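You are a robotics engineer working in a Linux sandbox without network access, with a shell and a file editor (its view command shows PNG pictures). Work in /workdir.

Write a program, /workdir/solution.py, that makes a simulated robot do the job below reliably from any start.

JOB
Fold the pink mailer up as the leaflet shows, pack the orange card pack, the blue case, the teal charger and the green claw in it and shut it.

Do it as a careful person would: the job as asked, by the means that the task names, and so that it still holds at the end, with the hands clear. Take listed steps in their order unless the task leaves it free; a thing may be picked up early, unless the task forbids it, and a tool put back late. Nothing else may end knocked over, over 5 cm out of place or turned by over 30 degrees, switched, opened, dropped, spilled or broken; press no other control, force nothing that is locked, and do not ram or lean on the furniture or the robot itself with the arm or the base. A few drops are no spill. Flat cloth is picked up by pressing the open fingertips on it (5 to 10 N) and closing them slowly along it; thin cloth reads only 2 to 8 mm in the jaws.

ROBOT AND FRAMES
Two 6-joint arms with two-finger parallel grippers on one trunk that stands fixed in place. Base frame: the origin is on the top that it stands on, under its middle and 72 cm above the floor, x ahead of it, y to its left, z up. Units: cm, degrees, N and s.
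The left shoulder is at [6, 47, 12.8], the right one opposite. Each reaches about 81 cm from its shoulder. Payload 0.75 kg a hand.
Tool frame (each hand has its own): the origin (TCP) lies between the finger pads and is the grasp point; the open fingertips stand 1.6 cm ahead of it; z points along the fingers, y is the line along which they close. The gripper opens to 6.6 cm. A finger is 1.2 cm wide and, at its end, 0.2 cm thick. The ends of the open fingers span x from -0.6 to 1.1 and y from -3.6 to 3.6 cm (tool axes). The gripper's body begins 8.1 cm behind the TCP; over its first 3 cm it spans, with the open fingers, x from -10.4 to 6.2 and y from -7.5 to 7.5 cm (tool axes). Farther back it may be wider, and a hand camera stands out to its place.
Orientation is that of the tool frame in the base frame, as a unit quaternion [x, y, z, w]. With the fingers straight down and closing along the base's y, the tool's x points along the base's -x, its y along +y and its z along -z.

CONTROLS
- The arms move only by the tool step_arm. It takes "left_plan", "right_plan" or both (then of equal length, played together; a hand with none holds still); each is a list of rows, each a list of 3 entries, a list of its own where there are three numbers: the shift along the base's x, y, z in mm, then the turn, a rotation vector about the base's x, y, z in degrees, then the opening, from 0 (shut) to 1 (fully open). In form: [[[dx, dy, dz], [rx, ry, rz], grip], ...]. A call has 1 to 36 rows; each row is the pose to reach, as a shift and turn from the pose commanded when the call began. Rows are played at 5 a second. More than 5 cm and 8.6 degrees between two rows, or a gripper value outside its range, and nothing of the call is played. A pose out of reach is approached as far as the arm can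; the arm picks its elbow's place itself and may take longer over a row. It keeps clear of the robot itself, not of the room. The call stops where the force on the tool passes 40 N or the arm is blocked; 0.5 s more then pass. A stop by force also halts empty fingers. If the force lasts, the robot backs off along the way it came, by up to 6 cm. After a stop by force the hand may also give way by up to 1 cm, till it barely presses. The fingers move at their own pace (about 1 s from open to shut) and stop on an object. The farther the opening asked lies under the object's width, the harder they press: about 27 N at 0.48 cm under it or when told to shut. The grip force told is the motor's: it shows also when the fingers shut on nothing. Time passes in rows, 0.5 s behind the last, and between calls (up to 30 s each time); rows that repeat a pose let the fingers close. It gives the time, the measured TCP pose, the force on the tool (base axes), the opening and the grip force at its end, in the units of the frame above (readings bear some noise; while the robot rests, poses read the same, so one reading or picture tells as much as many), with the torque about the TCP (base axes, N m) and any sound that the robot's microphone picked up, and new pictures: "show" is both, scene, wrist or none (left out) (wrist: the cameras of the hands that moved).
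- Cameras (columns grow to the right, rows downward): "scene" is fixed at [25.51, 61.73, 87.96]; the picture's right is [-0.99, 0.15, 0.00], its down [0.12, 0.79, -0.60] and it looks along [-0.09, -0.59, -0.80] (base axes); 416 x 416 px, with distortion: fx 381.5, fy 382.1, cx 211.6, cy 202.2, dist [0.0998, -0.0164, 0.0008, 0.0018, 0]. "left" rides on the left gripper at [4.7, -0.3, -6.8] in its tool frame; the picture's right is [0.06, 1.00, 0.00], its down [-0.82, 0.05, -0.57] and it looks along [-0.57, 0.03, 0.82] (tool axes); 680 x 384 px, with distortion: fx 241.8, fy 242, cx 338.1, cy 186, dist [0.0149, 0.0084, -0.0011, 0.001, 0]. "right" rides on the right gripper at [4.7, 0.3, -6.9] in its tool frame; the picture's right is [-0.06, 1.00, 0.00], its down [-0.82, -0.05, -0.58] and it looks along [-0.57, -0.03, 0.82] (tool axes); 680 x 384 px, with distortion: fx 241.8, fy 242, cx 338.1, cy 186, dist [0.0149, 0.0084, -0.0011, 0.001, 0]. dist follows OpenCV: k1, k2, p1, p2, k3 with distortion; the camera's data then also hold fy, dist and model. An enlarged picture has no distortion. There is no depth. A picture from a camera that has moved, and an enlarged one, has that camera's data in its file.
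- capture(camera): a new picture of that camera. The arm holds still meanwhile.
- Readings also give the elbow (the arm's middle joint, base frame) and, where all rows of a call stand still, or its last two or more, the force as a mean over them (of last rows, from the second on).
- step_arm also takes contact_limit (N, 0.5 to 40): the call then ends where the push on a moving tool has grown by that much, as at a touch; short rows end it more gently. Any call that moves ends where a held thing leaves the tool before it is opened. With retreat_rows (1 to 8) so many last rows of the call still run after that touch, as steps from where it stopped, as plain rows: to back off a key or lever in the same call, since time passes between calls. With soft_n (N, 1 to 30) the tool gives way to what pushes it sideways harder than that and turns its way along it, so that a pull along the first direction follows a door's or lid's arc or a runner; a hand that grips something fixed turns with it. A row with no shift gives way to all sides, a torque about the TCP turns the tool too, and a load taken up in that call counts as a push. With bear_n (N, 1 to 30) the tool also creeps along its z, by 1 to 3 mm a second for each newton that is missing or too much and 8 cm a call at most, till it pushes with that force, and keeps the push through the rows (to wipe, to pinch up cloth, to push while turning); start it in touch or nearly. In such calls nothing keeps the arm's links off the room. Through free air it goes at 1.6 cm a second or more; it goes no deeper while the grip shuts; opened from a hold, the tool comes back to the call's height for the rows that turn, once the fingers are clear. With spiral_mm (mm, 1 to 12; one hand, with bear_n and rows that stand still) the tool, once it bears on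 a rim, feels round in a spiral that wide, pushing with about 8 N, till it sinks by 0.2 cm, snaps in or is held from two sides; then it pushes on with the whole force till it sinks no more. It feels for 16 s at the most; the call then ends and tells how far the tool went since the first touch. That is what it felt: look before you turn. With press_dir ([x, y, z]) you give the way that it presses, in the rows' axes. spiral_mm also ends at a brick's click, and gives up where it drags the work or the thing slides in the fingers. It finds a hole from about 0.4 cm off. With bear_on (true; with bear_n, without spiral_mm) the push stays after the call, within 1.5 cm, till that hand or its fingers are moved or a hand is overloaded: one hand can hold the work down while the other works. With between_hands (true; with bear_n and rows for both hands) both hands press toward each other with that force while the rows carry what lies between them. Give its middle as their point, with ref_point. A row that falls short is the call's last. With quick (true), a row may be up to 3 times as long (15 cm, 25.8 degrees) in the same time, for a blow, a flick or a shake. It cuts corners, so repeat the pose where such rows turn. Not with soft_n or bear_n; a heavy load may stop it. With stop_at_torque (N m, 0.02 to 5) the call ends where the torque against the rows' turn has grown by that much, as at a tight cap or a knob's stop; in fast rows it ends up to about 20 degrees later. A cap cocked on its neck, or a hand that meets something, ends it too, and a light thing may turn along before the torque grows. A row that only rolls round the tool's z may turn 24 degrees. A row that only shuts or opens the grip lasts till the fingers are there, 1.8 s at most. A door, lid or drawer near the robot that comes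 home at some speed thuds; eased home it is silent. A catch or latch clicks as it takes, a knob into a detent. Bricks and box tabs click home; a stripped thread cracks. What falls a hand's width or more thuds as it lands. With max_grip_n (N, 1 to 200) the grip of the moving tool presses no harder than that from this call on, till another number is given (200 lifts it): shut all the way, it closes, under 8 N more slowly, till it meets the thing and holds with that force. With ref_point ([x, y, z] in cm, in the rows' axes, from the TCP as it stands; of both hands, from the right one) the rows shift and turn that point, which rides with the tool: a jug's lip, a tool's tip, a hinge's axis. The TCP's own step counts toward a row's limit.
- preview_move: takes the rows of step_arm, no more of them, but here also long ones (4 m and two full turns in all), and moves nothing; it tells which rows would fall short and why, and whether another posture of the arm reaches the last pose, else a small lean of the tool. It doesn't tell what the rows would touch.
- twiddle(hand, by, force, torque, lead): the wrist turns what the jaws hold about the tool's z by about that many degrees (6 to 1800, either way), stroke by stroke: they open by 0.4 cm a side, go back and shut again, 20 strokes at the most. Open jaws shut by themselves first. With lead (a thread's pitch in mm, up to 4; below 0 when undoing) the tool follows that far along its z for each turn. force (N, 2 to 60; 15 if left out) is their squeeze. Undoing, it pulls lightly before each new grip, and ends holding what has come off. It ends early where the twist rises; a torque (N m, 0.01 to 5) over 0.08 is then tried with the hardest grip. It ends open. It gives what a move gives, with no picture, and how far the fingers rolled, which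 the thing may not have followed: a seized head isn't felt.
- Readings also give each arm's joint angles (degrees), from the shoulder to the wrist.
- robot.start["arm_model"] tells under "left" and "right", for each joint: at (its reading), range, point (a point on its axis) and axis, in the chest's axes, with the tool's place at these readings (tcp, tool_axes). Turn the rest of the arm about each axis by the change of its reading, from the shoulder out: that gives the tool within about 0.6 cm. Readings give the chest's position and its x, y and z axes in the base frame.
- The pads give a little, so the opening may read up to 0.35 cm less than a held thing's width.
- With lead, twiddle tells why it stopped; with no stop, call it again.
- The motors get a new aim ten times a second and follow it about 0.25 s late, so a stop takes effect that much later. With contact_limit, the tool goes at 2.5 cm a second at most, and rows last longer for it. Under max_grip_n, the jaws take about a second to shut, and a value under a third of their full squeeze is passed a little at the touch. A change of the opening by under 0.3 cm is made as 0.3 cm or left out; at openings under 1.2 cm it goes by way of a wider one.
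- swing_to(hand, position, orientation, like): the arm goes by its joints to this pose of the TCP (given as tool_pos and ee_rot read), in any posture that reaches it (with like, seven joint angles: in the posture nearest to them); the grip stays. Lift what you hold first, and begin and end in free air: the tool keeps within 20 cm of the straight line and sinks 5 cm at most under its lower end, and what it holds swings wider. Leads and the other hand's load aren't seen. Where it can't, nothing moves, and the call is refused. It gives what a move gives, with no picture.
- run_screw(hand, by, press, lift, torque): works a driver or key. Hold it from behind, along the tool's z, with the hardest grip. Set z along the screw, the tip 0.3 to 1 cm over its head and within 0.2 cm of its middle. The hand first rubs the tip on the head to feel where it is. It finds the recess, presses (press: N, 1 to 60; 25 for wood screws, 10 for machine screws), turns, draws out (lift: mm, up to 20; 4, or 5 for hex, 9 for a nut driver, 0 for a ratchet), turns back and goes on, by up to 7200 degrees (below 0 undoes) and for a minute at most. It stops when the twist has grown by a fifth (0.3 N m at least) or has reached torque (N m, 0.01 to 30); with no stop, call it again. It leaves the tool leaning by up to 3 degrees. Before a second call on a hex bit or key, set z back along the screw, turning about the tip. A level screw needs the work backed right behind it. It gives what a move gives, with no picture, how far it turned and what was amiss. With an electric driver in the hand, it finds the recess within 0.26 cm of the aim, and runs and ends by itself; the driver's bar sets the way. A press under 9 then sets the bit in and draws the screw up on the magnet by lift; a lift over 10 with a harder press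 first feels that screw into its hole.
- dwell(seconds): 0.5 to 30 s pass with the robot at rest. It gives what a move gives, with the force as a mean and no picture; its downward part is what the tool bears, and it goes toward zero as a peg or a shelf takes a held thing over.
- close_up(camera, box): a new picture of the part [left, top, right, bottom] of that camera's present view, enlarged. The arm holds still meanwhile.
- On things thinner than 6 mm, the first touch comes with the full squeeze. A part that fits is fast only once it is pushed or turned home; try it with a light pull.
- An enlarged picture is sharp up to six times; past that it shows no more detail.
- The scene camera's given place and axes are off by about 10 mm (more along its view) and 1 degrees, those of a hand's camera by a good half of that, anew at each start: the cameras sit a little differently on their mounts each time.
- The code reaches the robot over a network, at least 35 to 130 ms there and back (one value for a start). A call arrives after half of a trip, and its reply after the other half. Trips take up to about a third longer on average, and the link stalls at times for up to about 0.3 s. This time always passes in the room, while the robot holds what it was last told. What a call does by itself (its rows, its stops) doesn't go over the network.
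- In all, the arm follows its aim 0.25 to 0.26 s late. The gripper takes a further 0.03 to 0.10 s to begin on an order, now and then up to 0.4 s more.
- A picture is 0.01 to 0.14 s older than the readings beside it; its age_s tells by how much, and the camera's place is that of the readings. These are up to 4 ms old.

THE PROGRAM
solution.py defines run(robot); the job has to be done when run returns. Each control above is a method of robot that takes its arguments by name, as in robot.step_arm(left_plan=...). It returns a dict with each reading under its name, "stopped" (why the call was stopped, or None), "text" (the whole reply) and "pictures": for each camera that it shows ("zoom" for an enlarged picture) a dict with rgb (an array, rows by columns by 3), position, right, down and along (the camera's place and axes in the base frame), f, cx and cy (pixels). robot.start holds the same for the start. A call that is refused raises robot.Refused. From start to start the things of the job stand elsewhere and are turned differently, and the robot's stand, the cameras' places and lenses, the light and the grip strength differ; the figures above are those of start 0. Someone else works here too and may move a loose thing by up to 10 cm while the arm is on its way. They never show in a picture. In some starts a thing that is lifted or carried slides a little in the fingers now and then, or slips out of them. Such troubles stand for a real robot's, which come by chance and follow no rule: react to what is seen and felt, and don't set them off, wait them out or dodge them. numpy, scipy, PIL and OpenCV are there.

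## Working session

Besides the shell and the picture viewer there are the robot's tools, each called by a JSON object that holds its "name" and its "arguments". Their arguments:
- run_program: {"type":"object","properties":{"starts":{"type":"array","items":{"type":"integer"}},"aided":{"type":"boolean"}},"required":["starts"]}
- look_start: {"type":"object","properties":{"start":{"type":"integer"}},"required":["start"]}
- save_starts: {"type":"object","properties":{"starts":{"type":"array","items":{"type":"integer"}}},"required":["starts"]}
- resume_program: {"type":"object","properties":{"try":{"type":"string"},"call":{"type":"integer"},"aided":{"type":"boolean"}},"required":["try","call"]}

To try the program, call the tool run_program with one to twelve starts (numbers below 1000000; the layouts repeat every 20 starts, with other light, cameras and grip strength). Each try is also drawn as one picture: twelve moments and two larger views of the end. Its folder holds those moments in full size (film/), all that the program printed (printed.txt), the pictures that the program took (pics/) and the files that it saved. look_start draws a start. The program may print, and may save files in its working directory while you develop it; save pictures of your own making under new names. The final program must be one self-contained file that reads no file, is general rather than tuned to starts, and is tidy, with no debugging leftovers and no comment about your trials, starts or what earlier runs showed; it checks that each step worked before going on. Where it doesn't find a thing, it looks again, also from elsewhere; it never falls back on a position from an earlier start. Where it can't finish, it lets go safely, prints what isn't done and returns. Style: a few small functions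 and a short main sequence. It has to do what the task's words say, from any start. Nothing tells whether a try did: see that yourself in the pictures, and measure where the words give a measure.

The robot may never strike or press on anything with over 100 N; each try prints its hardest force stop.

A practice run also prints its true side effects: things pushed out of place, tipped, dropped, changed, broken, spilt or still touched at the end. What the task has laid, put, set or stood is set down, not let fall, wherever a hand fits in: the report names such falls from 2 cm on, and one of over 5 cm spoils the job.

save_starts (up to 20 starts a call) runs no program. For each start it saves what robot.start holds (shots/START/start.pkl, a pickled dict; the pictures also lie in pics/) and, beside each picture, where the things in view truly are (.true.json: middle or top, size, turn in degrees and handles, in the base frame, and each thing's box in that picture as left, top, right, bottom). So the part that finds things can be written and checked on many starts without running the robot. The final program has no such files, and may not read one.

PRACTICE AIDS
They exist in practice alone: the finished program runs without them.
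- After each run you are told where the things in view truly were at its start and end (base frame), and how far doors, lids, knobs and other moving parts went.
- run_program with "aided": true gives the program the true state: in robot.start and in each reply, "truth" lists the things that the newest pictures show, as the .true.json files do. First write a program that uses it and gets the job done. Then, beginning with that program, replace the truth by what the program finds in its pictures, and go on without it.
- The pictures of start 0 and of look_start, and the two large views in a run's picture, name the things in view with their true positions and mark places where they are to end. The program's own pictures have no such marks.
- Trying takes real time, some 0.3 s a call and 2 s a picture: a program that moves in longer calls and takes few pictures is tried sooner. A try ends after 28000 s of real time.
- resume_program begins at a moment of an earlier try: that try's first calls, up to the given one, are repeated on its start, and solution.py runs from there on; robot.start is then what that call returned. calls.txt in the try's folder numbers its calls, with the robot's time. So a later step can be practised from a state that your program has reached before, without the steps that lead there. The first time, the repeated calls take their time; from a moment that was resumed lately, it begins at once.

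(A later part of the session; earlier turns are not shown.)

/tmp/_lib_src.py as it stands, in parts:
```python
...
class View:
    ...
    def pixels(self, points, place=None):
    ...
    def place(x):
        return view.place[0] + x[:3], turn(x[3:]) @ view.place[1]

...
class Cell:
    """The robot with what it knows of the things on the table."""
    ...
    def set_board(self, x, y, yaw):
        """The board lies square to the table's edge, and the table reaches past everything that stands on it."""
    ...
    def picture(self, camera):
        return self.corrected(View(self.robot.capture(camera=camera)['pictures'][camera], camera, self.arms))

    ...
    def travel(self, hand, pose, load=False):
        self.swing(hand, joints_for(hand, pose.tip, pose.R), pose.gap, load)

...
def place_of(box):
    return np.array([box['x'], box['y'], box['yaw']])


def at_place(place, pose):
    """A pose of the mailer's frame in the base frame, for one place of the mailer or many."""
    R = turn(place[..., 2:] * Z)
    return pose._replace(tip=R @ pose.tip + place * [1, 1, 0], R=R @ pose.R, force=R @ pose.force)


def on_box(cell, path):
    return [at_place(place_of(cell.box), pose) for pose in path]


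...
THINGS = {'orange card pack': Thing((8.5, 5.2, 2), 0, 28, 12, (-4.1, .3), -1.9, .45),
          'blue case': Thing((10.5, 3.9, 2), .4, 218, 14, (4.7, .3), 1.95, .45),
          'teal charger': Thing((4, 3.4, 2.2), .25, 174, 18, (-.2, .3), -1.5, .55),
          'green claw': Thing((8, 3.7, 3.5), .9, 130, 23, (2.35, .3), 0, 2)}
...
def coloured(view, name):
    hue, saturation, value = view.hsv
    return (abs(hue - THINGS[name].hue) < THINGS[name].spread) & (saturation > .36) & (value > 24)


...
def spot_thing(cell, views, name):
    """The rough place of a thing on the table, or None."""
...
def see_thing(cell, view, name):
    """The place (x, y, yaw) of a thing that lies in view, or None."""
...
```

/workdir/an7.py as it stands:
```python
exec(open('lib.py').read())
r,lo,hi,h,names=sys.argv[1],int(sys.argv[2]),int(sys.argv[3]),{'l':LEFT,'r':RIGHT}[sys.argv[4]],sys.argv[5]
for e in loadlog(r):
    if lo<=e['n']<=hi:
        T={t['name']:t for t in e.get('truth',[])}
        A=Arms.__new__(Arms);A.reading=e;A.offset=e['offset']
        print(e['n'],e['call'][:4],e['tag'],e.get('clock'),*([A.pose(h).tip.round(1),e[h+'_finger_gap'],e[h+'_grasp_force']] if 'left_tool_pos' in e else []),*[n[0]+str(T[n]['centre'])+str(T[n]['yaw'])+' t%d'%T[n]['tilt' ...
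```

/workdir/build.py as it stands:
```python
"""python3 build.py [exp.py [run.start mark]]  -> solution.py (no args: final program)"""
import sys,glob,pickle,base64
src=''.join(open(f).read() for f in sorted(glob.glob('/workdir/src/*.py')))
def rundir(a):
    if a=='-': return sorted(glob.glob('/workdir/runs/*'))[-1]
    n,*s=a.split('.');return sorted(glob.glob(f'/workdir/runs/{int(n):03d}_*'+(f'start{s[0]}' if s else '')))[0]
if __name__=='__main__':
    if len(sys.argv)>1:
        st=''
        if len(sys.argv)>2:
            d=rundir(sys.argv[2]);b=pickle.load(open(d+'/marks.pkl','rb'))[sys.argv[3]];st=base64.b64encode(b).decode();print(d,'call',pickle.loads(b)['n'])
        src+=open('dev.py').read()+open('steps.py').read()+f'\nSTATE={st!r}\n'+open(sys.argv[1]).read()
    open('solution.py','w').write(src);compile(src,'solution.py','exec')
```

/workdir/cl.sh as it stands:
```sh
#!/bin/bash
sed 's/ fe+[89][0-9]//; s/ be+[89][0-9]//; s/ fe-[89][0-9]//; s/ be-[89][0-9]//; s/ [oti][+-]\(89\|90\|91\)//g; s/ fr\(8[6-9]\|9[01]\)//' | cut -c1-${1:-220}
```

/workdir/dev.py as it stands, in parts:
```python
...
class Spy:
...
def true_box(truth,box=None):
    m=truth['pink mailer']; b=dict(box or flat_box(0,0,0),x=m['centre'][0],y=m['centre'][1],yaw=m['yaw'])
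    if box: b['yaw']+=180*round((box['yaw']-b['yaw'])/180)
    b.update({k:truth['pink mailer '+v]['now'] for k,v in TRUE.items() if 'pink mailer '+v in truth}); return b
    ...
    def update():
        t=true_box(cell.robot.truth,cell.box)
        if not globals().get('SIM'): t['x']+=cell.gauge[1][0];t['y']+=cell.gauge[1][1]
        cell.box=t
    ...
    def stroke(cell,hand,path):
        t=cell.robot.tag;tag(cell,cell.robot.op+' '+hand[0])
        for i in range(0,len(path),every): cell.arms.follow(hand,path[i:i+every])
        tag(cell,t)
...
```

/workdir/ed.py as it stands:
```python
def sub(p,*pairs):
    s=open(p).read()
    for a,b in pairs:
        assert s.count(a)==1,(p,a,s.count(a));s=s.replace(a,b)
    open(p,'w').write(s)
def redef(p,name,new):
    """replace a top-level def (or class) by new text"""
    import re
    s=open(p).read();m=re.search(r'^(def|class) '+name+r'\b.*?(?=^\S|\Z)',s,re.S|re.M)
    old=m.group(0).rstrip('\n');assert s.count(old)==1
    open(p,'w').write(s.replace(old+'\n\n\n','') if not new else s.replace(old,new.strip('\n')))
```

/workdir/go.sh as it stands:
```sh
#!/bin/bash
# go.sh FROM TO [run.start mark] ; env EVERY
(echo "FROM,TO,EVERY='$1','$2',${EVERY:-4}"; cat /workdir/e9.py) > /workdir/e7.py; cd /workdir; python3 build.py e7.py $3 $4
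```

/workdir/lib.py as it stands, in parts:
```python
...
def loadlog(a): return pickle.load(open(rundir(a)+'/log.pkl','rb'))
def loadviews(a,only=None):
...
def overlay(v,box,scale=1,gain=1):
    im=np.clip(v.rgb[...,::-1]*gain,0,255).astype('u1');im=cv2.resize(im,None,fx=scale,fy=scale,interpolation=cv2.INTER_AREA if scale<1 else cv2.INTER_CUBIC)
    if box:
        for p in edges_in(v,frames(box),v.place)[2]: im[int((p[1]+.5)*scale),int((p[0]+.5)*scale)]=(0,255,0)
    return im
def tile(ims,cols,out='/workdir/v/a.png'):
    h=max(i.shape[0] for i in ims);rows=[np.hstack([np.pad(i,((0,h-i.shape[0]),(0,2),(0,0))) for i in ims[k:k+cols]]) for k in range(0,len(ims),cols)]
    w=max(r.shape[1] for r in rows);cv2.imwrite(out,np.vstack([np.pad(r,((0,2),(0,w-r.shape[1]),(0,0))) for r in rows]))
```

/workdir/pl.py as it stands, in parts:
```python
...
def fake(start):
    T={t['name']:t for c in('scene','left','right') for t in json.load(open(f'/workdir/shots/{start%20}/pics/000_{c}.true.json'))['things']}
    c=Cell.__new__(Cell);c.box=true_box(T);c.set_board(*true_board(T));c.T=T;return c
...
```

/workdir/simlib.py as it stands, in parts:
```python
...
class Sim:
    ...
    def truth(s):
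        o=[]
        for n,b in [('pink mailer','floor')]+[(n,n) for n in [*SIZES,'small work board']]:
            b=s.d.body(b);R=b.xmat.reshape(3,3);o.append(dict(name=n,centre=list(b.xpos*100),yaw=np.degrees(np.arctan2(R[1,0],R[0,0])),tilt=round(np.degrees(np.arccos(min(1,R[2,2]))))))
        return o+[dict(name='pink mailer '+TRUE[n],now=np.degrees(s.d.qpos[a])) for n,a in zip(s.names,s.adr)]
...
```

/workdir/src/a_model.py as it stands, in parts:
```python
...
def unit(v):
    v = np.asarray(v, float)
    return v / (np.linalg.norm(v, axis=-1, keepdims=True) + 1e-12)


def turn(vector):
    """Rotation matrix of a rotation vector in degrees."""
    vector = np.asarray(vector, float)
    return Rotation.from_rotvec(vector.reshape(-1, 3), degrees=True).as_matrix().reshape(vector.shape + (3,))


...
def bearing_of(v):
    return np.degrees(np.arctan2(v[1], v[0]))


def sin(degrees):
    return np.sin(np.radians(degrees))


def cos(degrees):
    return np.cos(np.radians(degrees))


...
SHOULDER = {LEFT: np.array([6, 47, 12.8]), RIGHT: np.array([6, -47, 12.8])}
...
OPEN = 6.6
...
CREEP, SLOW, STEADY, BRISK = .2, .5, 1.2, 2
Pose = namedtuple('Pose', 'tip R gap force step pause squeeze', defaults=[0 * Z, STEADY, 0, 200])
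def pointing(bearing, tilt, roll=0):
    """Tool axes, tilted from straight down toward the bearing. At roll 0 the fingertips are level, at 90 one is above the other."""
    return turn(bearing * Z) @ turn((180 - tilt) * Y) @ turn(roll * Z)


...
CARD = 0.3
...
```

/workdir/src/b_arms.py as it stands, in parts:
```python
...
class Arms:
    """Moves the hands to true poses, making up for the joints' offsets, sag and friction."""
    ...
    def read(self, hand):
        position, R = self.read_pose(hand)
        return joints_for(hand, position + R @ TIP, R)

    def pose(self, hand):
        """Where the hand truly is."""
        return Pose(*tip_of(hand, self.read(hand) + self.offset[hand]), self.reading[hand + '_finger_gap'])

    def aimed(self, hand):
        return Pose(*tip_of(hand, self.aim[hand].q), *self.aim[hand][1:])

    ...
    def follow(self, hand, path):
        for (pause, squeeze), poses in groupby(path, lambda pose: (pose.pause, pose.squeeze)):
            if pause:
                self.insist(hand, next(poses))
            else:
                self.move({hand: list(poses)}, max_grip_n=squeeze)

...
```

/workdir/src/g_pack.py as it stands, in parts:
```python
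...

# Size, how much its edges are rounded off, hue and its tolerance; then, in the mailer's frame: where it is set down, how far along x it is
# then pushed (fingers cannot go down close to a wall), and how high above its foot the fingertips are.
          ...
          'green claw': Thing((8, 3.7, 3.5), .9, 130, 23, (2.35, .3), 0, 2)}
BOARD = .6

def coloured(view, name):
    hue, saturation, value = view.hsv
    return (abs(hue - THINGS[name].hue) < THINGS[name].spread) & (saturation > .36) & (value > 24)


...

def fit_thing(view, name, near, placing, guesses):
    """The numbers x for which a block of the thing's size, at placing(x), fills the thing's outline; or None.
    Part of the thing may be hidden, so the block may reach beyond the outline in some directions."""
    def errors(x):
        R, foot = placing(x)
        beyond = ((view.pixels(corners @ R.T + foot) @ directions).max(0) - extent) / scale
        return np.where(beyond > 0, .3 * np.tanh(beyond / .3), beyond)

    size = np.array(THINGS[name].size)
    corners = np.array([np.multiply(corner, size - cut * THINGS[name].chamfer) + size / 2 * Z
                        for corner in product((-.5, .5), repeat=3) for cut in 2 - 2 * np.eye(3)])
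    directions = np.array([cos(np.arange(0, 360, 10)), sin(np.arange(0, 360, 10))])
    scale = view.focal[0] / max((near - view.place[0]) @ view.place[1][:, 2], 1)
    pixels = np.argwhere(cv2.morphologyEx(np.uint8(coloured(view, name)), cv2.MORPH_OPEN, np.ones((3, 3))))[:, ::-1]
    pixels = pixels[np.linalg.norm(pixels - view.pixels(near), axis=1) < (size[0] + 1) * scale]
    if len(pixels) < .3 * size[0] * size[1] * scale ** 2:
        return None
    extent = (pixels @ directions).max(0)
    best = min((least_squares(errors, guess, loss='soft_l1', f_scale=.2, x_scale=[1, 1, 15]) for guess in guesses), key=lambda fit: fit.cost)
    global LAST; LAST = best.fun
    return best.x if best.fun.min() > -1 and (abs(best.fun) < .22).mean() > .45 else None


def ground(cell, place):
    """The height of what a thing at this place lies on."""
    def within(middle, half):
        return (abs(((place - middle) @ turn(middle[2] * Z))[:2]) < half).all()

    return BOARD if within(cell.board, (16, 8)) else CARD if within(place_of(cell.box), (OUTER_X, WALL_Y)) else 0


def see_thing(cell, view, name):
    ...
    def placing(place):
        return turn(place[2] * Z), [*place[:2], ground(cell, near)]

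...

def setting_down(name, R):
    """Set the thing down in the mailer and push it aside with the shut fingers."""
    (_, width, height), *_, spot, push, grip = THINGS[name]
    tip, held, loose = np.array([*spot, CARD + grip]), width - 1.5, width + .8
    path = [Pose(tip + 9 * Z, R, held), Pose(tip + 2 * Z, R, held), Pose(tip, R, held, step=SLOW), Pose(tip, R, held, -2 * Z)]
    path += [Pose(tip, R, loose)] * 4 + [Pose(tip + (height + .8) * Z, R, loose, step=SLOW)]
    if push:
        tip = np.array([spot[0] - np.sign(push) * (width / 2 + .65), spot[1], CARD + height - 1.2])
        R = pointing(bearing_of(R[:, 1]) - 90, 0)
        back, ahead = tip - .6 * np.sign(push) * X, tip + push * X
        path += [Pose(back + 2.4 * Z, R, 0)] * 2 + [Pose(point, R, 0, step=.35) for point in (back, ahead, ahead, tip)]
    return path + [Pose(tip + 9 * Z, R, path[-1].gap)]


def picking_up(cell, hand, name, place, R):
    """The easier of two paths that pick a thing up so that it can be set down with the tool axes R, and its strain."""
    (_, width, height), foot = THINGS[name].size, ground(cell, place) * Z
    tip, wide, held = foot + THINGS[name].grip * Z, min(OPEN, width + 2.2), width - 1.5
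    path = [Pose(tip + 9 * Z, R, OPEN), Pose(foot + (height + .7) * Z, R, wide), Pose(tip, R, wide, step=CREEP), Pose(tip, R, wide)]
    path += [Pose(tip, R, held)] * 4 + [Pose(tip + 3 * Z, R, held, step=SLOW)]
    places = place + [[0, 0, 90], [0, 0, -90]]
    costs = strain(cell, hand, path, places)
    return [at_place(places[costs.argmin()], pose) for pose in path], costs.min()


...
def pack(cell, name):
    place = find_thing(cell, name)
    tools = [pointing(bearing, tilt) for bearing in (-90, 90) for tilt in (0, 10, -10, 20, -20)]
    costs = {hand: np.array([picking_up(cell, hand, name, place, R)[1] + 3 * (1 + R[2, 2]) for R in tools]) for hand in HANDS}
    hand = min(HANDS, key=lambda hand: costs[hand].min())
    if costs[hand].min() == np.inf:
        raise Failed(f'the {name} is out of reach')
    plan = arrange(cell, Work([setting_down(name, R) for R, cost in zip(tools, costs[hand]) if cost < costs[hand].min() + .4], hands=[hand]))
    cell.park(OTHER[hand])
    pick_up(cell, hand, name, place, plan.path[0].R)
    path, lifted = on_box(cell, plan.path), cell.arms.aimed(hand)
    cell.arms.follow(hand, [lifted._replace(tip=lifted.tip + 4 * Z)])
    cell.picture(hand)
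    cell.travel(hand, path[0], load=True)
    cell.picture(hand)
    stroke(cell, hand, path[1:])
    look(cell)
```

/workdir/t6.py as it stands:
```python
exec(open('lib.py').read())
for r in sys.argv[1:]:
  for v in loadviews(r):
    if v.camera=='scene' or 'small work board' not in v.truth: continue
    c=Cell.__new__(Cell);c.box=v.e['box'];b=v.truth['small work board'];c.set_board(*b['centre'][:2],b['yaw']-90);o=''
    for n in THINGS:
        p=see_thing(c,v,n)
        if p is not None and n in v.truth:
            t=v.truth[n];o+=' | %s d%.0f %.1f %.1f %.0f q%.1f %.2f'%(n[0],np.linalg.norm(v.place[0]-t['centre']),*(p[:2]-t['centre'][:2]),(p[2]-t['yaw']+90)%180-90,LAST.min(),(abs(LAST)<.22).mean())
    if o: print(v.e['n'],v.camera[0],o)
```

```bash
cd /workdir; python3 an7.py 39 483 493 l o; python3 - <<'E'
exec(open('lib.py').read())
V=loadviews('39',(481,485,487,502,508,526))
tile([overlay(v,None,.75,1.3) for v in V],2)
v=V[-2];c=Cell.__new__(Cell);c.box=v.e['box'];b=v.truth['small work board'];c.set_board(*b['centre'][:2],b['yaw']-90)
LAST=None;print(spot_thing(c,[v],'blue case'),see_thing(c,v,'blue case'),LAST)
print([ (e['n'],place_of(e['box']).round(1).tolist()) for e in loadlog('39')[1::9]])
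E
```

```text
483 step po l 1025.6 [ 7.7 32.9  3.9] 5.1 32.6 o[7.8, 32.3, 4.5]93.0 t26  
484 step  1026.9 [ 7.7 32.9  8.1] 5.1 32.8 o[7.8, 32.4, 8.7]94.0 t33  
485 capt  None o[7.8, 32.4, 8.7]94.0 t33  
486 step  1031.2 [19.6 -4.1  9.8] 5.1 32.6 o[20.0, -4.2, 10.1]-154.0 t32  
487 capt  None o[20.0, -4.3, 10.1]-154.0 t32  
488 step po l 1035.2 [19.8 -4.1  0.5] 5.96 0.0 o[20.5, -4.3, 1.3]-155.0 t0  
489 step po l 1037.5 [19.8 -4.2  3.7] 5.96 0.0 o[20.5, -4.3, 1.3]-155.0 t0  
490 step po l 1042.3 [19.  -3.   1.3] 0.0 23.2 o[21.2, -5.6, 1.3]-154.0 t0  
491 step po l 1045.9 [18.2 -1.4 10.2] 0.0 23.0 o[21.2, -5.6, 1.3]-154.0 t0  
492 clos  None o[21.2, -5.6, 1.3]-154.0 t0  
493 step  1049.7 [15.1 10.3 22.2] 6.61 0.1 o[21.2, -5.6, 1.3]-154.0 t0  
[13.5 31.   2. ] None [ 0.18 -0.37 -0.3  -0.24 -0.19 -0.15 -0.1   0.01  0.09  0.15  0.06  0.15  0.22  0.11 -0.32 -0.72 -1.13 -1.68 -2.19 -1.46 -0.24  0.14  0.1   0.09  0.13  0.15  0.14  0.09 -0.3  -0.2  -0.14 -0.09 -0.06
 -0.04  0.05  0.14]
[(464, [20.0, -10.0, 115.0]), (473, [18.0, -0.4, 116.0]), (482, [18.0, -0.4, 116.0]), (491, [18.0, -0.4, 116.0]), (500, [18.0, -1.4, 115.0]), (509, [18.0, -1.4, 115.0]), (518, [18.0, -1.4, 115.0]), (527, [18.0, -1.4, 115.0]), (536, [18.0, -1.4, 115.0]), (545, [18.0, -1.4, 115.0]), (554, [18.0, -1.4, 115.0])]
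```

View /workdir/v/a.png

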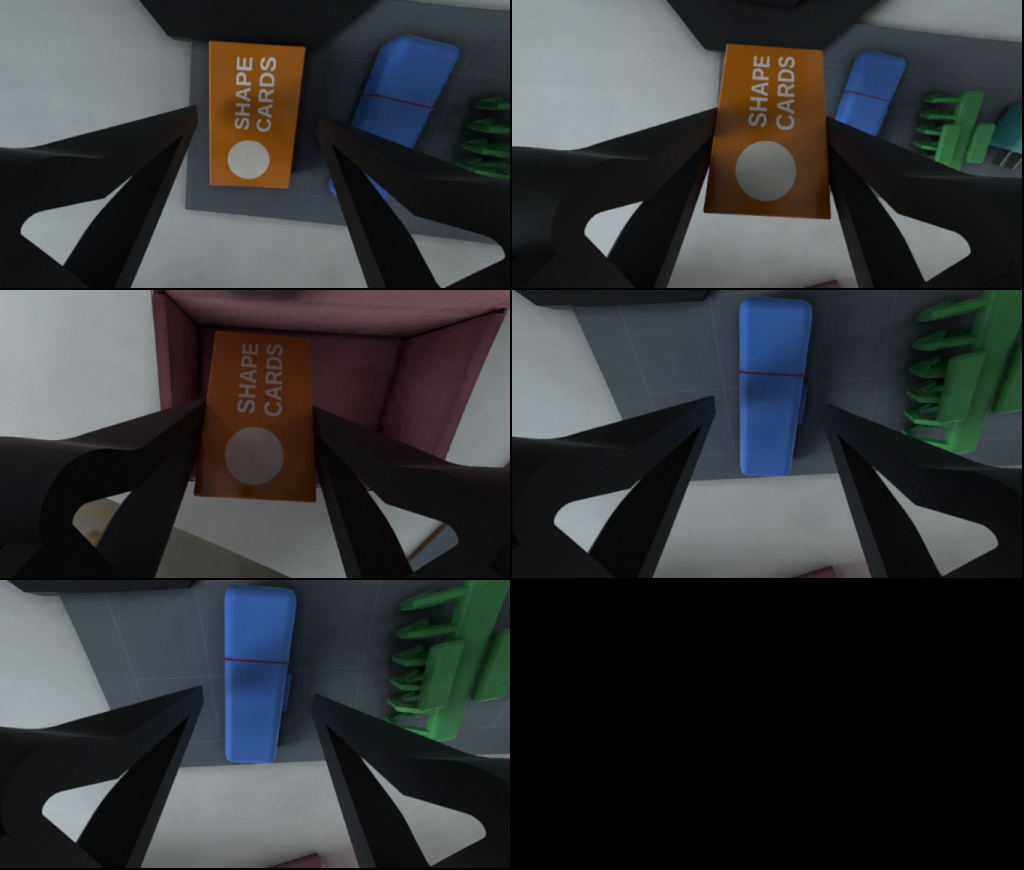

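```bash
cd /workdir && python3 an7.py 39 509 525 l b | cut -c1-70
```

```text
509 step  1073.5 [13.4 31.6  2.9] 5.99 0.1 b[13.6, 31.2, 1.6]83.0 t0  
510 step  1077.0 [13.3 30.5 10.1] 5.99 0.0 b[13.6, 31.2, 1.6]83.0 t0  
511 step  1078.0 [13.3 30.5 10.1] 5.99 0.1 b[13.6, 31.2, 1.6]83.0 t0  
512 step  1079.0 [13.3 30.5 10.2] 5.99 0.2 b[13.6, 31.2, 1.6]83.0 t0  
513 swin  1079.7 [13.2 30.8 10.6] 5.99 0.1 b[13.6, 31.2, 1.6]83.0 t0  
514 swin  1080.5 [13.2 30.8 10.6] 5.99 0.1 b[13.6, 31.2, 1.6]83.0 t0  
515 clos  None b[13.6, 31.2, 1.6]83.0 t0  
516 step  1082.3 [15.  10.5 22.2] 6.61 0.1 b[13.6, 31.2, 1.6]83.0 t0  
517 step  1086.5 [15.  10.3 22.4] 6.61 0.1 b[13.6, 31.2, 1.6]83.0 t0  
518 capt  None b[13.6, 31.2, 1.6]83.0 t0  
519 capt  None b[13.6, 31.2, 1.6]83.0 t0  
520 step  1090.8 [15.  10.2 22.4] 6.61 0.0 b[13.6, 31.2, 1.6]83.0 t0  
521 step  1093.6 [10.8 41.5 19.1] 6.61 0.0 b[13.6, 31.2, 1.6]83.0 t0  
522 capt  None b[13.6, 31.2, 1.6]83.0 t0  
523 step  1096.4 [13.4 31.5 10.1] 6.61 0.0 b[13.6, 31.2, 1.6]83.0 t0  
524 capt  None b[13.6, 31.2, 1.6]83.0 t0  
525 step  1099.0 [13.6 31.3  3.3] 5.99 0.1 b[13.6, 31.2, 1.6]83.0 t0  
```

```bash
cd /workdir && python3 an7.py 37 479 482 l o | cut -c1-90; python3 - <<'E'
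exec(open('lib.py').read())
V=loadviews('39',(481,487,502,508));ims=[]
for v in V:
    im=overlay(v,None,1,2.2)
    for n,c in zip(THINGS,((0,255,255),(255,255,255),(255,0,255),(0,0,255))):
        m=np.uint8(coloured(v,n));im[cv2.morphologyEx(m,cv2.MORPH_GRADIENT,np.ones((2,2)))>0]=c
        if m.sum()>500: print(v.e['n'],n,[np.percentile(a[m>0],(2,10,50,90)).round(2).tolist() for a in v.hsv])
    A=Arms.__new__(Arms);A.reading=v.reading;A.offset=v.e['offset'];p=A.pose(v.camera)
    for s in (1,-1):
        for x in (-.6,0,.6): cv2.circle(im,tuple(np.int32(v.pixels(p.tip+p.R@[x,s*p.gap/2,0]))),2,(0,255,0),-1)
    ims.append(im[:300,170:680])
tile(ims,2)
E
```

```text
479 step po l 1018.5 [ 7.4 33.   1. ] 5.1 32.5 o[7.5, 32.5, 1.6]94.0 t0  
480 step po l 1020.4 [ 7.4 32.6  4. ] 5.1 32.5 o[7.5, 32.1, 4.6]94.0 t5  
481 step  1021.8 [ 7.4 32.7  8.1] 5.1 32.6 o[7.4, 32.2, 8.7]94.0 t5  
482 step  1026.1 [21.3 -2.   9.7] 5.1 32.0 o[21.8, -2.1, 10.4]-155.0 t5  
481 orange card pack [[25.5, 28.11, 29.69, 31.26], [0.42, 0.61, 0.8, 0.88], [48.77, 72.08, 93.56, 99.6]]
481 blue case [[216.54, 217.54, 218.1, 218.81], [0.43, 0.59, 0.66, 0.71], [30.94, 48.89, 75.12, 91.95]]
481 green claw [[133.36, 134.27, 136.39, 142.39], [0.4, 0.46, 0.58, 0.67], [24.36, 25.71, 31.98, 48.48]]
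487 orange card pack [[16.77, 18.08, 20.89, 23.71], [0.44, 0.57, 0.79, 0.83], [29.3, 36.39, 48.49, 57.51]]
508 blue case [[216.43, 217.54, 218.26, 219.0], [0.4, 0.5, 0.67, 0.68], [26.0, 55.82, 94.01, 107.68]]
508 green claw [[132.77, 134.23, 135.68, 139.03], [0.41, 0.47, 0.53, 0.61], [25.66, 31.43, 52.88, 63.25]]
```

View /workdir/v/a.png

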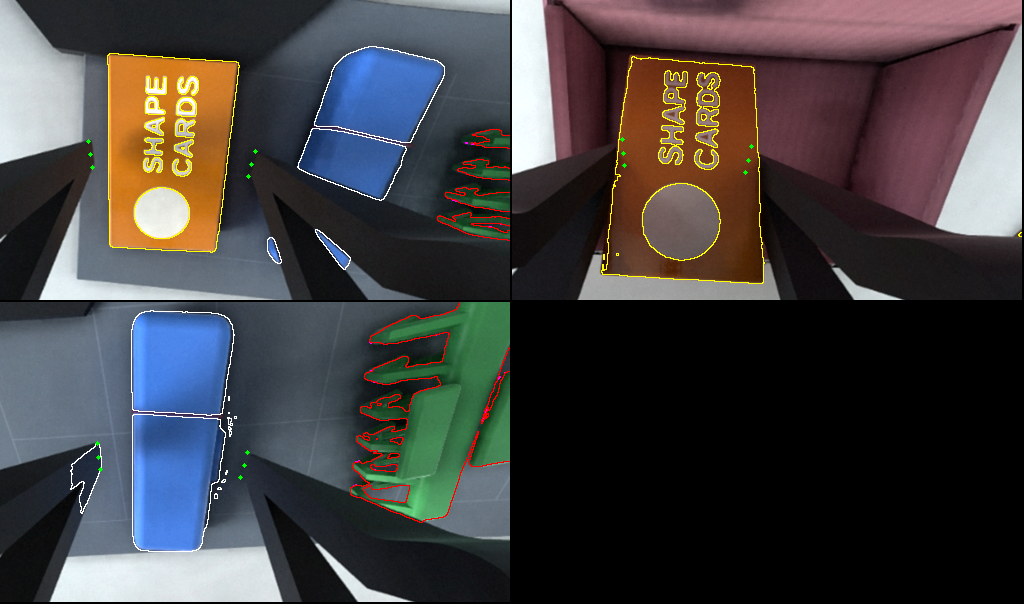

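```bash
cd /workdir
python3 - <<'E'
from ed import *
p='src/g_pack.py';s=open(p).read()
a=s.index('# Size, how');b=s.index('BOARD = .6')
s=s[:a]+'''# Size, how much its edges are rounded off, hue and its tolerance, how high above its foot the fingertips take it, and
# its x in the mailer. Fingers cannot go down close to a wall, so they then go down at one x and open
# to push the things apart, ending at another x and this wide.
Thing = namedtuple('Thing', 'size chamfer hue tolerance grip x spread')
THINGS = {'orange card pack': Thing((8.5, 5.2, 2), 0, 25, 15, .45, -4.1, None),
          'blue case': Thing((10.5, 3.9, 2), .4, 222, 20, .45, 4.7, (.65, .65, OPEN)),
          'teal charger': Thing((4, 3.4, 2.2), .25, 176, 20, .55, -.4, (3, 2.35, 3.3)),
          'green claw': Thing((8, 3.7, 3.5), .9, 125, 28, 2, 2.35, None)}
'''+s[b:]
open(p,'w').write(s)
sub(p,("THINGS[name].spread) &","THINGS[name].tolerance) &"),("BOARD = .6","BOARD, PACKED_Y = .6, .3"))
redef(p,'fit_thing','''
def fit_thing(view, name, near, placing, guesses):
    """The numbers x for which a block of the thing's size, with the axes and middle placing(x), fills the thing's outline; or None.
    Part of the thing may be hidden, so the block may reach beyond the outline in some directions."""
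    def errors(x):
        R, middle = placing(x)
        beyond = ((view.pixels(corners @ R.T + middle) @ directions).max(0) - extent) / scale
        return np.where(beyond > 0, .3 * np.tanh(beyond / .3), beyond)

    size, chamfer = THINGS[name][:2]
    corners = np.array([corner * (size - chamfer * cut) for corner in product((-.5, .5), repeat=3) for cut in 2 - 2 * np.eye(3)])
    directions = np.array([cos(np.arange(0, 360, 10)), sin(np.arange(0, 360, 10))])
    scale = view.focal[0] / max((near - view.place[0]) @ view.place[1][:, 2], 1)
    pixels = np.argwhere(cv2.morphologyEx(np.uint8(coloured(view, name)), cv2.MORPH_OPEN, np.ones((3, 3))))[:, ::-1]
    pixels = pixels[np.linalg.norm(pixels - view.pixels(near), axis=1) < (size[0] + 1) * scale]
    if len(pixels) < .3 * size[0] * size[1] * scale ** 2:
        return None
    chroma = (view.hsv[1] * view.hsv[2])[pixels[:, 1], pixels[:, 0]]
    extent = (pixels[chroma > .3 * np.percentile(chroma, 70)] @ directions).max(0)       # without its glow on what is near
    best = min((least_squares(errors, guess, loss='soft_l1', f_scale=.2, x_scale=[1, 1, 15]) for guess in guesses), key=lambda fit: fit.cost)
    global LAST; LAST = best.fun
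    return best.x if best.fun.min() > -1 and (abs(best.fun) < .22).mean() > .4 else None
''')
sub(p,("[*place[:2], ground(cell, near)]","[*place[:2], ground(cell, near) + THINGS[name].size[2] / 2]"),
("""    return [at_place(places[costs.argmin()], pose) for pose in path], costs.min()""","""    path = [at_place(places[costs.argmin()], pose) for pose in path]
    away = .9 * unit((path[-1].tip - SHOULDER[hand]) * [1, 1, 0])
    return path + [Pose(path[-1].tip + away + up * Z, path[-1].R, held, step=step) for up, step in ((.6, .3), (3, SLOW), (7, STEADY))], costs.min()"""),
("""Pose(tip, R, wide)]
    path += [Pose(tip, R, held)] * 4 + [Pose(tip + 3 * Z, R, held, step=SLOW)]
""","""Pose(tip, R, wide)]
    path += [Pose(tip, R, held)] * 4
"""))
redef(p,'setting_down','''
def setting_down(name, R, shift=0 * Z):
    """Set down a thing that hangs shifted from its proper place in the fingers, and make room for the next."""
    (_, width, height), *_, grip, x, spread = THINGS[name]
    tip, held, loose = [x, PACKED_Y, CARD + grip] - shift, width - 1.5, width + .8
    path = [Pose(tip + 10 * Z, R, held), Pose(tip + 3 * Z, R, held, step=.7), Pose(tip, R, held, step=.3), Pose(tip, R, held)]
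    path += [Pose(tip, R, loose)] * 4 + [Pose(tip + (height + .8) * Z, R, loose, step=SLOW)]
    if spread:
        start, tip = (np.array([x, PACKED_Y, .9]) for x in spread[:2])
        R = pointing(bearing_of(R[:, 1]) - 90, 0)
        path += [Pose(start + 3 * Z, R, 0)] * 2 + [Pose(start, R, 0, step=SLOW)] + [Pose(tip, R, spread[2], step=.1)] * 4
        path += [Pose(tip + Z, R, spread[2] - 1.5)]
    return path + [Pose(tip + 9 * Z, R, path[-1].gap)]


def shift_in_hand(cell, hand, name):
    """How far a thing that is held over the mailer has slid in the fingers, in the mailer's axes."""
    def placing(x):
        return R @ turn(x[2] * X) @ turn(90 * Z), middle + R @ [0, *x[:2]]

    R, middle = turn(cell.box['yaw'] * Z), cell.arms.pose(hand).tip + (THINGS[name].size[2] / 2 - THINGS[name].grip) * Z
    found = fit_thing(cell.picture(hand), name, middle, placing, [[.1, .1, tilt] for tilt in (-30, 5, 30)])
    print('  hand', found, LAST.min().round(2), (abs(LAST) < .22).mean().round(2))
    return 0 * Z if found is None else np.array([0, np.clip(found[0], -2, 2), np.clip(found[1] + .3, -1.5, 0)])
''')
sub(p,("""    path, lifted = on_box(cell, plan.path), cell.arms.aimed(hand)
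    cell.arms.follow(hand, [lifted._replace(tip=lifted.tip + 4 * Z)])
    cell.picture(hand)
    cell.travel(hand, path[0], load=True)
    cell.picture(hand)
    stroke(cell, hand, path[1:])
""","""    cell.travel(hand, on_box(cell, plan.path)[0], load=True)
    stroke(cell, hand, on_box(cell, setting_down(name, plan.path[0].R, shift_in_hand(cell, hand, name))))
"""))
E
python3 t6.py 39 | head -20; EVERY=4 ./go.sh po C 38.10 R-; python3 - <<'E'
exec(open('pl.py').read())
for n in THINGS: print(len(setting_down(n,pointing(90,0))),end=' ')
c=fake(10);print(len(picking_up(c,LEFT,'green claw',np.array([23,32,98.]),pointing(90,0))[0]))
E
```

```text
466 l  | o d28 -0.1 0.4 -0 q-0.1 0.61 | b d30 -0.2 0.1 0 q-0.1 1.00 | t d38 -0.3 1.0 -89 q-0.1 1.00 | g d33 -0.1 0.2 4 q-0.4 0.86
476 r  | o d61 -0.1 0.8 1 q-0.1 1.00 | b d59 -0.3 0.2 0 q-0.2 0.97 | g d58 0.1 0.7 0 q-0.1 0.56
479 l  | o d19 -0.0 0.4 -0 q-0.0 1.00 | b d21 -0.1 0.3 1 q-0.1 0.81 | t d30 -0.1 1.0 90 q-0.1 0.72 | g d24 0.4 0.3 13 q-0.6 0.53
481 l  | o d12 0.0 0.2 -0 q-0.0 1.00 | b d15 -0.1 0.1 2 q-0.1 0.75
485 l  | b d19 -0.2 0.1 -2 q-0.1 0.56 | t d29 -3.1 0.5 -58 q-0.2 0.44 | g d23 0.3 0.1 6 q-0.7 0.47
495 l  | o d37 -0.2 0.1 0 q-0.1 0.61
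499 l  | b d30 -0.2 0.3 -0 q-0.0 1.00 | t d38 -0.2 1.2 -88 q-0.1 1.00 | g d33 -0.0 0.4 4 q-0.4 0.86
501 l  | b d18 -0.1 0.1 -0 q-0.0 1.00 | t d24 0.0 0.9 -89 q-0.1 1.00 | g d19 0.2 0.0 8 q-0.1 0.56
503 l  | b d13 -0.2 0.1 -1 q-0.1 1.00 | g d14 0.3 0.0 7 q-0.5 0.64
506 l  | b d18 -0.2 0.1 0 q-0.0 1.00 | t d25 -0.0 0.8 89 q-0.1 0.78 | g d20 0.0 -0.0 2 q-0.4 0.81
508 l  | b d12 -0.1 0.1 -0 q-0.1 0.97 | g d15 -0.1 -0.2 8 q-0.4 0.67
518 l  | o d37 0.3 -1.1 -3 q-0.2 0.64
522 l  | b d30 -0.3 0.2 0 q-0.0 1.00 | t d38 -0.4 1.1 90 q-0.1 1.00 | g d33 -0.1 0.3 5 q-0.3 0.83
524 l  | b d18 -0.2 0.1 -0 q-0.1 1.00 | t d25 -0.1 0.8 89 q-0.1 0.78 | g d20 0.0 -0.1 2 q-0.4 0.78
526 l  | b d12 -0.1 0.1 -0 q-0.1 1.00 | g d15 -0.0 -0.1 7 q-0.6 0.69
536 l  | o d37 0.3 -1.1 -3 q-0.2 0.64
540 l  | b d30 -0.2 0.2 0 q-0.0 0.97 | t d38 -0.2 1.1 -88 q-0.1 1.00 | g d33 -0.1 0.3 4 q-0.4 0.83
542 l  | b d18 -0.2 0.1 -0 q-0.0 1.00 | t d25 0.0 0.8 89 q-0.1 0.78 | g d20 0.1 -0.0 2 q-0.4 0.81
544 l  | b d12 -0.1 0.1 -1 q-0.1 0.97 | g d15 -0.1 -0.1 7 q-0.6 0.67
554 l  | o d37 -0.2 0.2 0 q-0.1 0.58
/workdir/runs/038_start10 call 463
10 18 18 10 11
```

{"name": "resume_program", "arguments": {"try": "038_start10", "call": 463, "aided": true}}

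```text
start 10: the program ran to its end; ended at 1492 s after 234 calls; force stops 0; side effects: none; picture: runs/040_start10/film.png
truly, at the start (base frame, cm): pink mailer middle [20.0, -2.3, 0.2], turned 107.0 degrees; orange card pack middle [7.5, 32.5, 1.6], turned 94.0 degrees; pink mailer inside top [19.6, -2.4, 0.3], turned 107.0 degrees; blue case middle [16.1, 32.9, 1.6], turned 84.0 degrees; teal charger middle [30.9, 32.7, 1.7], turned 170.0 degrees; green claw middle [23.5, 32.0, 2.4], turned 98.0 degrees; small work board middle [19.0, 32.5, 0.3], turned 90.0 degrees; pink mailer left inner wall middle [26.0, -22.3, 0.2], turned to 0.0 degrees (shut 90.0, open 0.0); pink mailer left wall top middle [25.0, -19.0, 0.2], turned to 0.0 degrees (shut 90.0, open 0.0); pink mailer right inner wall middle [13.9, 17.7, 0.2], turned to 0.0 degrees (shut 90.0, open 0.0); pink mailer left outer wall middle [24.0, -15.7, 0.2], turned to 0.0 degrees (shut 90.0, open 0.0); pink mailer right front ear middle [25.3, 13.4, 0.2], turned to -0.0 degrees (shut 90.0, open 0.0); pink mailer left front ear middle [33.1, -12.4, 0.2], turned to -0.0 degrees (shut 90.0, open 0.0); pink mailer right wall top middle [14.9, 14.4, 0.2], turned to 0.0 degrees (shut 90.0, open 0.0); pink mailer left back ear middle [14.6, -18.0, 0.2], turned to 0.0 degrees (shut 90.0, open 0.0); pink mailer right outer wall middle [15.9, 11.1, 0.2], turned to 0.0 degrees (shut 90.0, open 0.0)
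truly, at the end (base frame, cm): pink mailer middle [28.4, 2.4, 0.2], turned 113.0 degrees; pink mailer right wall top middle [24.2, 12.1, 6.5], turned to 86.4 degrees (shut 90.0, open 0.0); pink mailer left wall top middle [32.6, -7.2, 6.5], turned to 90.4 degrees (shut 90.0, open 0.0); pink mailer right lid wing middle [24.6, 11.3, 3.9], turned to 91.5 degrees (shut 90.0, open 0.0); pink mailer right inner wall middle [24.4, 11.7, 3.4], turned to 92.9 degrees (shut 90.0, open 0.0); pink mailer right outer wall middle [24.1, 12.4, 3.3], turned to 89.6 degrees (shut 90.0, open 0.0); pink mailer right front ear middle [27.6, 13.5, 3.2], turned to 89.6 degrees (shut 90.0, open 0.0); pink mailer lid middle [28.4, 2.4, 6.2], turned to 90.8 degrees (shut 90.0, open 0.0); pink mailer left lid wing middle [32.3, -6.5, 3.9], turned to 89.4 degrees (shut 90.0, open 0.0); pink mailer back wall middle [22.4, -0.2, 3.3], turned to 91.2 degrees (shut 90.0, open 0.0); pink mailer left inner wall middle [32.4, -6.9, 3.3], turned to 89.0 degrees (shut 90.0, open 0.0); pink mailer left outer wall middle [32.7, -7.5, 3.3], turned to 89.6 degrees (shut 90.0, open 0.0); pink mailer front wall middle [34.5, 5.1, 3.3], turned to 89.2 degrees (shut 90.0, open 0.0); pink mailer tuck flap middle [34.3, 5.0, 3.2], turned to 88.8 degrees (shut 90.0, open 0.0); small work board middle [19.0, 32.5, 0.3], turned 90.0 degrees
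truly, parts that move: pink mailer left inner wall turns from 90 (shut) to 0 (open) degrees: 0 at the start, 0 to 89 on the way, 89 at the end; pink mailer left wall top turns from 90 (shut) to 0 (open) degrees: 0 at the start, 0 to 90.8 on the way, 90.4 at the end; pink mailer right inner wall turns from 90 (shut) to 0 (open) degrees: 0 at the start, 0 to 92.9 on the way, 92.9 at the end; pink mailer left outer wall turns from 90 (shut) to 0 (open) degrees: 0 at the start, 0 to 89.6 on the way, 89.6 at the end; pink mailer right front ear turns from 90 (shut) to 0 (open) degrees: -0 at the start, -0 to 89.6 on the way, 89.6 at the end; pink mailer left front ear turns from 90 (shut) to 0 (open) degrees: -0 at the start, -0 to 89.6 on the way, 89.6 at the end; pink mailer right wall top turns from 90 (shut) to 0 (open) degrees: 0 at the start, 0 to 86.7 on the way, 86.4 at the end; pink mailer left back ear turns from 90 (shut) to 0 (open) degrees: 0 at the start, 0 to 89.6 on the way, 89.6 at the end
  0 [ 7.46 32.89 93.52] 0.01 1.0
  1 [ 7.51 32.68 93.72] 0.01 1.0
  hand [-0.34 -0.18  0.1 ] -0.12 1.0
492 po > o -4.1 0.5 1.3 90 t0 | b 30.0 -10.2 1.6 148 t0 | t 23.3 -23.4 1.7 54 t0 | g 25.9 -16.4 2.4 162 t0
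  0 [16.   33.01 83.96] -0.02 1.0
  1 [ 13.45  31.34 261.57] -0.09 1.0
  0 [13.34 31.28 82.6 ] -0.05 1.0
  1 [13.44 31.29 82.59] -0.06 1.0
  hand [-0.14 -0.54 -3.73] -0.19 1.0
517 pb > o -5.9 0.5 1.3 90 t0 | b 6.7 0.6 1.3 89 t0 | t 23.4 -23.4 1.7 54 t0 | g 26.0 -16.5 2.4 162 t0
  0 [31.06 33.6  79.42] -0.13 1.0
  1 [31.03 33.64 79.56] -0.05 1.0
  hand [-0.81 -0.03 27.31] -0.13 1.0
538 pt > o -6.2 0.6 1.3 90 t0 | b 6.7 0.6 1.3 89 t0 | t -1.9 0.2 1.4 0 t0 | g 26.0 -16.6 2.4 162 t0
  0 [23.6  32.23 98.92] -0.11 0.94
  1 [23.59 32.15 99.62] -0.17 0.86
  hand [-0.49 -0.52 -5.45] -0.19 0.97
558 pg > o -6.2 0.6 1.3 90 t0 | b 6.7 0.6 1.3 89 t0 | t -1.9 0.2 1.4 0 t0 | g 1.9 0.9 2.1 95 t3
592 w+ > front:91 back:90 outer+:90 top+:86 inner+:93 front ear+:90 back ear+:90 wing+:92 outer-:90 top-:91 inner-:89 front ear-:90 back ear-:90 x:16 y:-12 yaw:56
627 w- > wing-:90 x:26 y:8 yaw:116
672 T > tuck:60 x:28 y:2 yaw:113
697 C > lid:91 tuck:89
```

View /workdir/runs/040_start10/film.png

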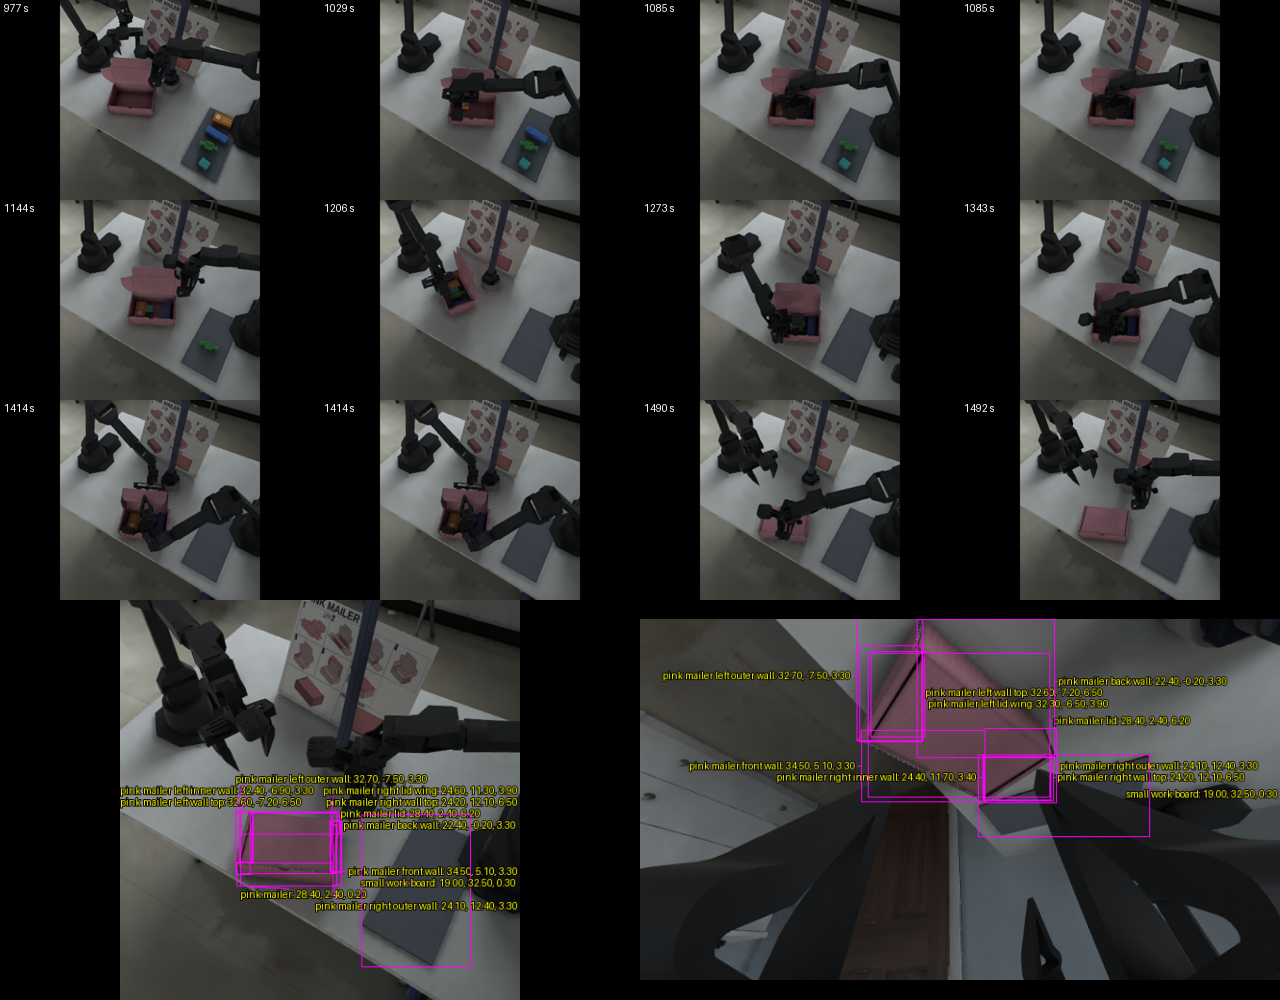

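```bash
cd /workdir; python3 - <<'E'
exec(open('lib.py').read())
T={}
class R: pass
c=R();c.robot=R();last=''
for e in loadlog('40'):
    now={t['name']:t for t in e.get('truth',[])};T.update(now)
    if e['n']>558 and 'pink mailer' in now:
        b=true_box(T,e['box']);Rb=turn(b['yaw']*Z)
        s=' | '.join(n[0]+' %.1f %.1f'%tuple(((np.array(now[n]['centre'])-[b['x'],b['y'],0])@Rb)[:2]) for n in THINGS if n in now)
        if s.count('|')>=2 and s!=last and e['call']=='capture': print(e['n'],s);last=s
E
python3 sh.py 40 lrt 672 697 | ./cl.sh 200 | cut -c1-200 | awk 'NR<9||NR>15'
```

```text
567 o -6.1 0.6 | b 6.8 0.6 | t -1.8 0.1 | g 1.9 0.9
591 o -6.2 0.5 | b 6.8 0.6 | t -1.8 0.1 | g 1.9 0.9
601 o -6.1 0.7 | b 6.8 0.8 | t -1.8 0.2 | g 1.9 1.0
626 o -6.3 0.6 | b 6.7 0.8 | t -1.9 0.2 | g 1.9 0.9
636 o -6.1 0.8 | b 6.9 0.8 | t -1.7 0.3 | g 2.1 0.9
647 o -6.0 0.9 | b 7.1 0.8 | t -1.7 0.4 | g 2.0 1.0
671 o -6.1 1.1 | b 6.9 1.0 | t -1.7 0.5 | g 2.0 1.0
696 o -6.1 1.0 | b 7.0 0.9 | t -1.8 0.4 | g 2.0 1.0
677 C l  |l 0.2 0.2 16.2 e 0.0 0.3 -0.1 F -2 1 8 g5.1|r 0.5 7.3 5.3 e 0.3 -0.3 0.2 F -4 2 3 g6.6 ba91 li27 tu96 t+86 i+93 w+92 w-90 M28.3 2.3 113
678 C l  |l 0.3 -2.4 12.0 e 0.2 0.1 -0.0 F 5 1 3 g4.1|r 0.6 7.2 5.3 e 0.3 -0.3 0.2 F -4 3 3 g6.6 ba91 li48 tu118 t+86 i+93 w+92 w-90 M28.2 2.3 114
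679 C l  |l 0.4 -3.6 9.2 e 0.2 0.3 0.1 F 10 3 3 g4.1|r 0.6 7.2 5.3 e 0.3 -0.3 0.2 F -4 3 2 g6.6 ba91 li64 tu118 t+86 i+93 w+92 w-90 M28.2 2.3 114
680 C l  |l 0.2 -5.6 6.9 e 0.0 0.3 -0.1 F -2 1 7 g6.6|r 0.5 7.5 5.3 e 0.3 -0.3 0.1 F -2 1 2 g6.6 ba91 li83 tu95 t+86 i+93 w+92 w-89 M28.4 2.4 113
681 C l  |l 0.3 -5.8 5.8 e 0.1 0.3 -0.2 F -3 1 6 g6.6|r 0.5 7.4 5.3 e 0.3 -0.3 0.1 F -3 2 2 g6.6 ba91 li90 tu89 t+86 i+93 w+92 w-89 M28.4 2.4 113
682 C l  |l 0.3 -5.8 5.7 e 0.1 0.3 -0.1 F 2 2 7 g6.6|r 0.5 7.4 5.3 e 0.3 -0.3 0.1 F -2 2 2 g6.6 ba91 li91 tu89 t+86 i+93 w+92 w-89 M28.4 2.4 113
683 C l  |l 0.3 -5.8 5.7 e 0.1 0.3 -0.1 F 7 5 6 g6.6|r 0.5 7.4 5.3 e 0.3 -0.3 0.1 F -2 1 2 g6.6 ba91 li91 tu89 t+86 i+93 w+92 w-89 M28.4 2.4 113
684 C l  |l 0.3 -5.8 5.7 e 0.1 0.3 -0.1 F 7 5 5 g6.6|r 0.5 7.4 5.3 e 0.3 -0.3 0.1 F -2 2 2 g6.6 ba91 li91 tu89 t+86 i+93 w+92 w-89 M28.4 2.4 113
```

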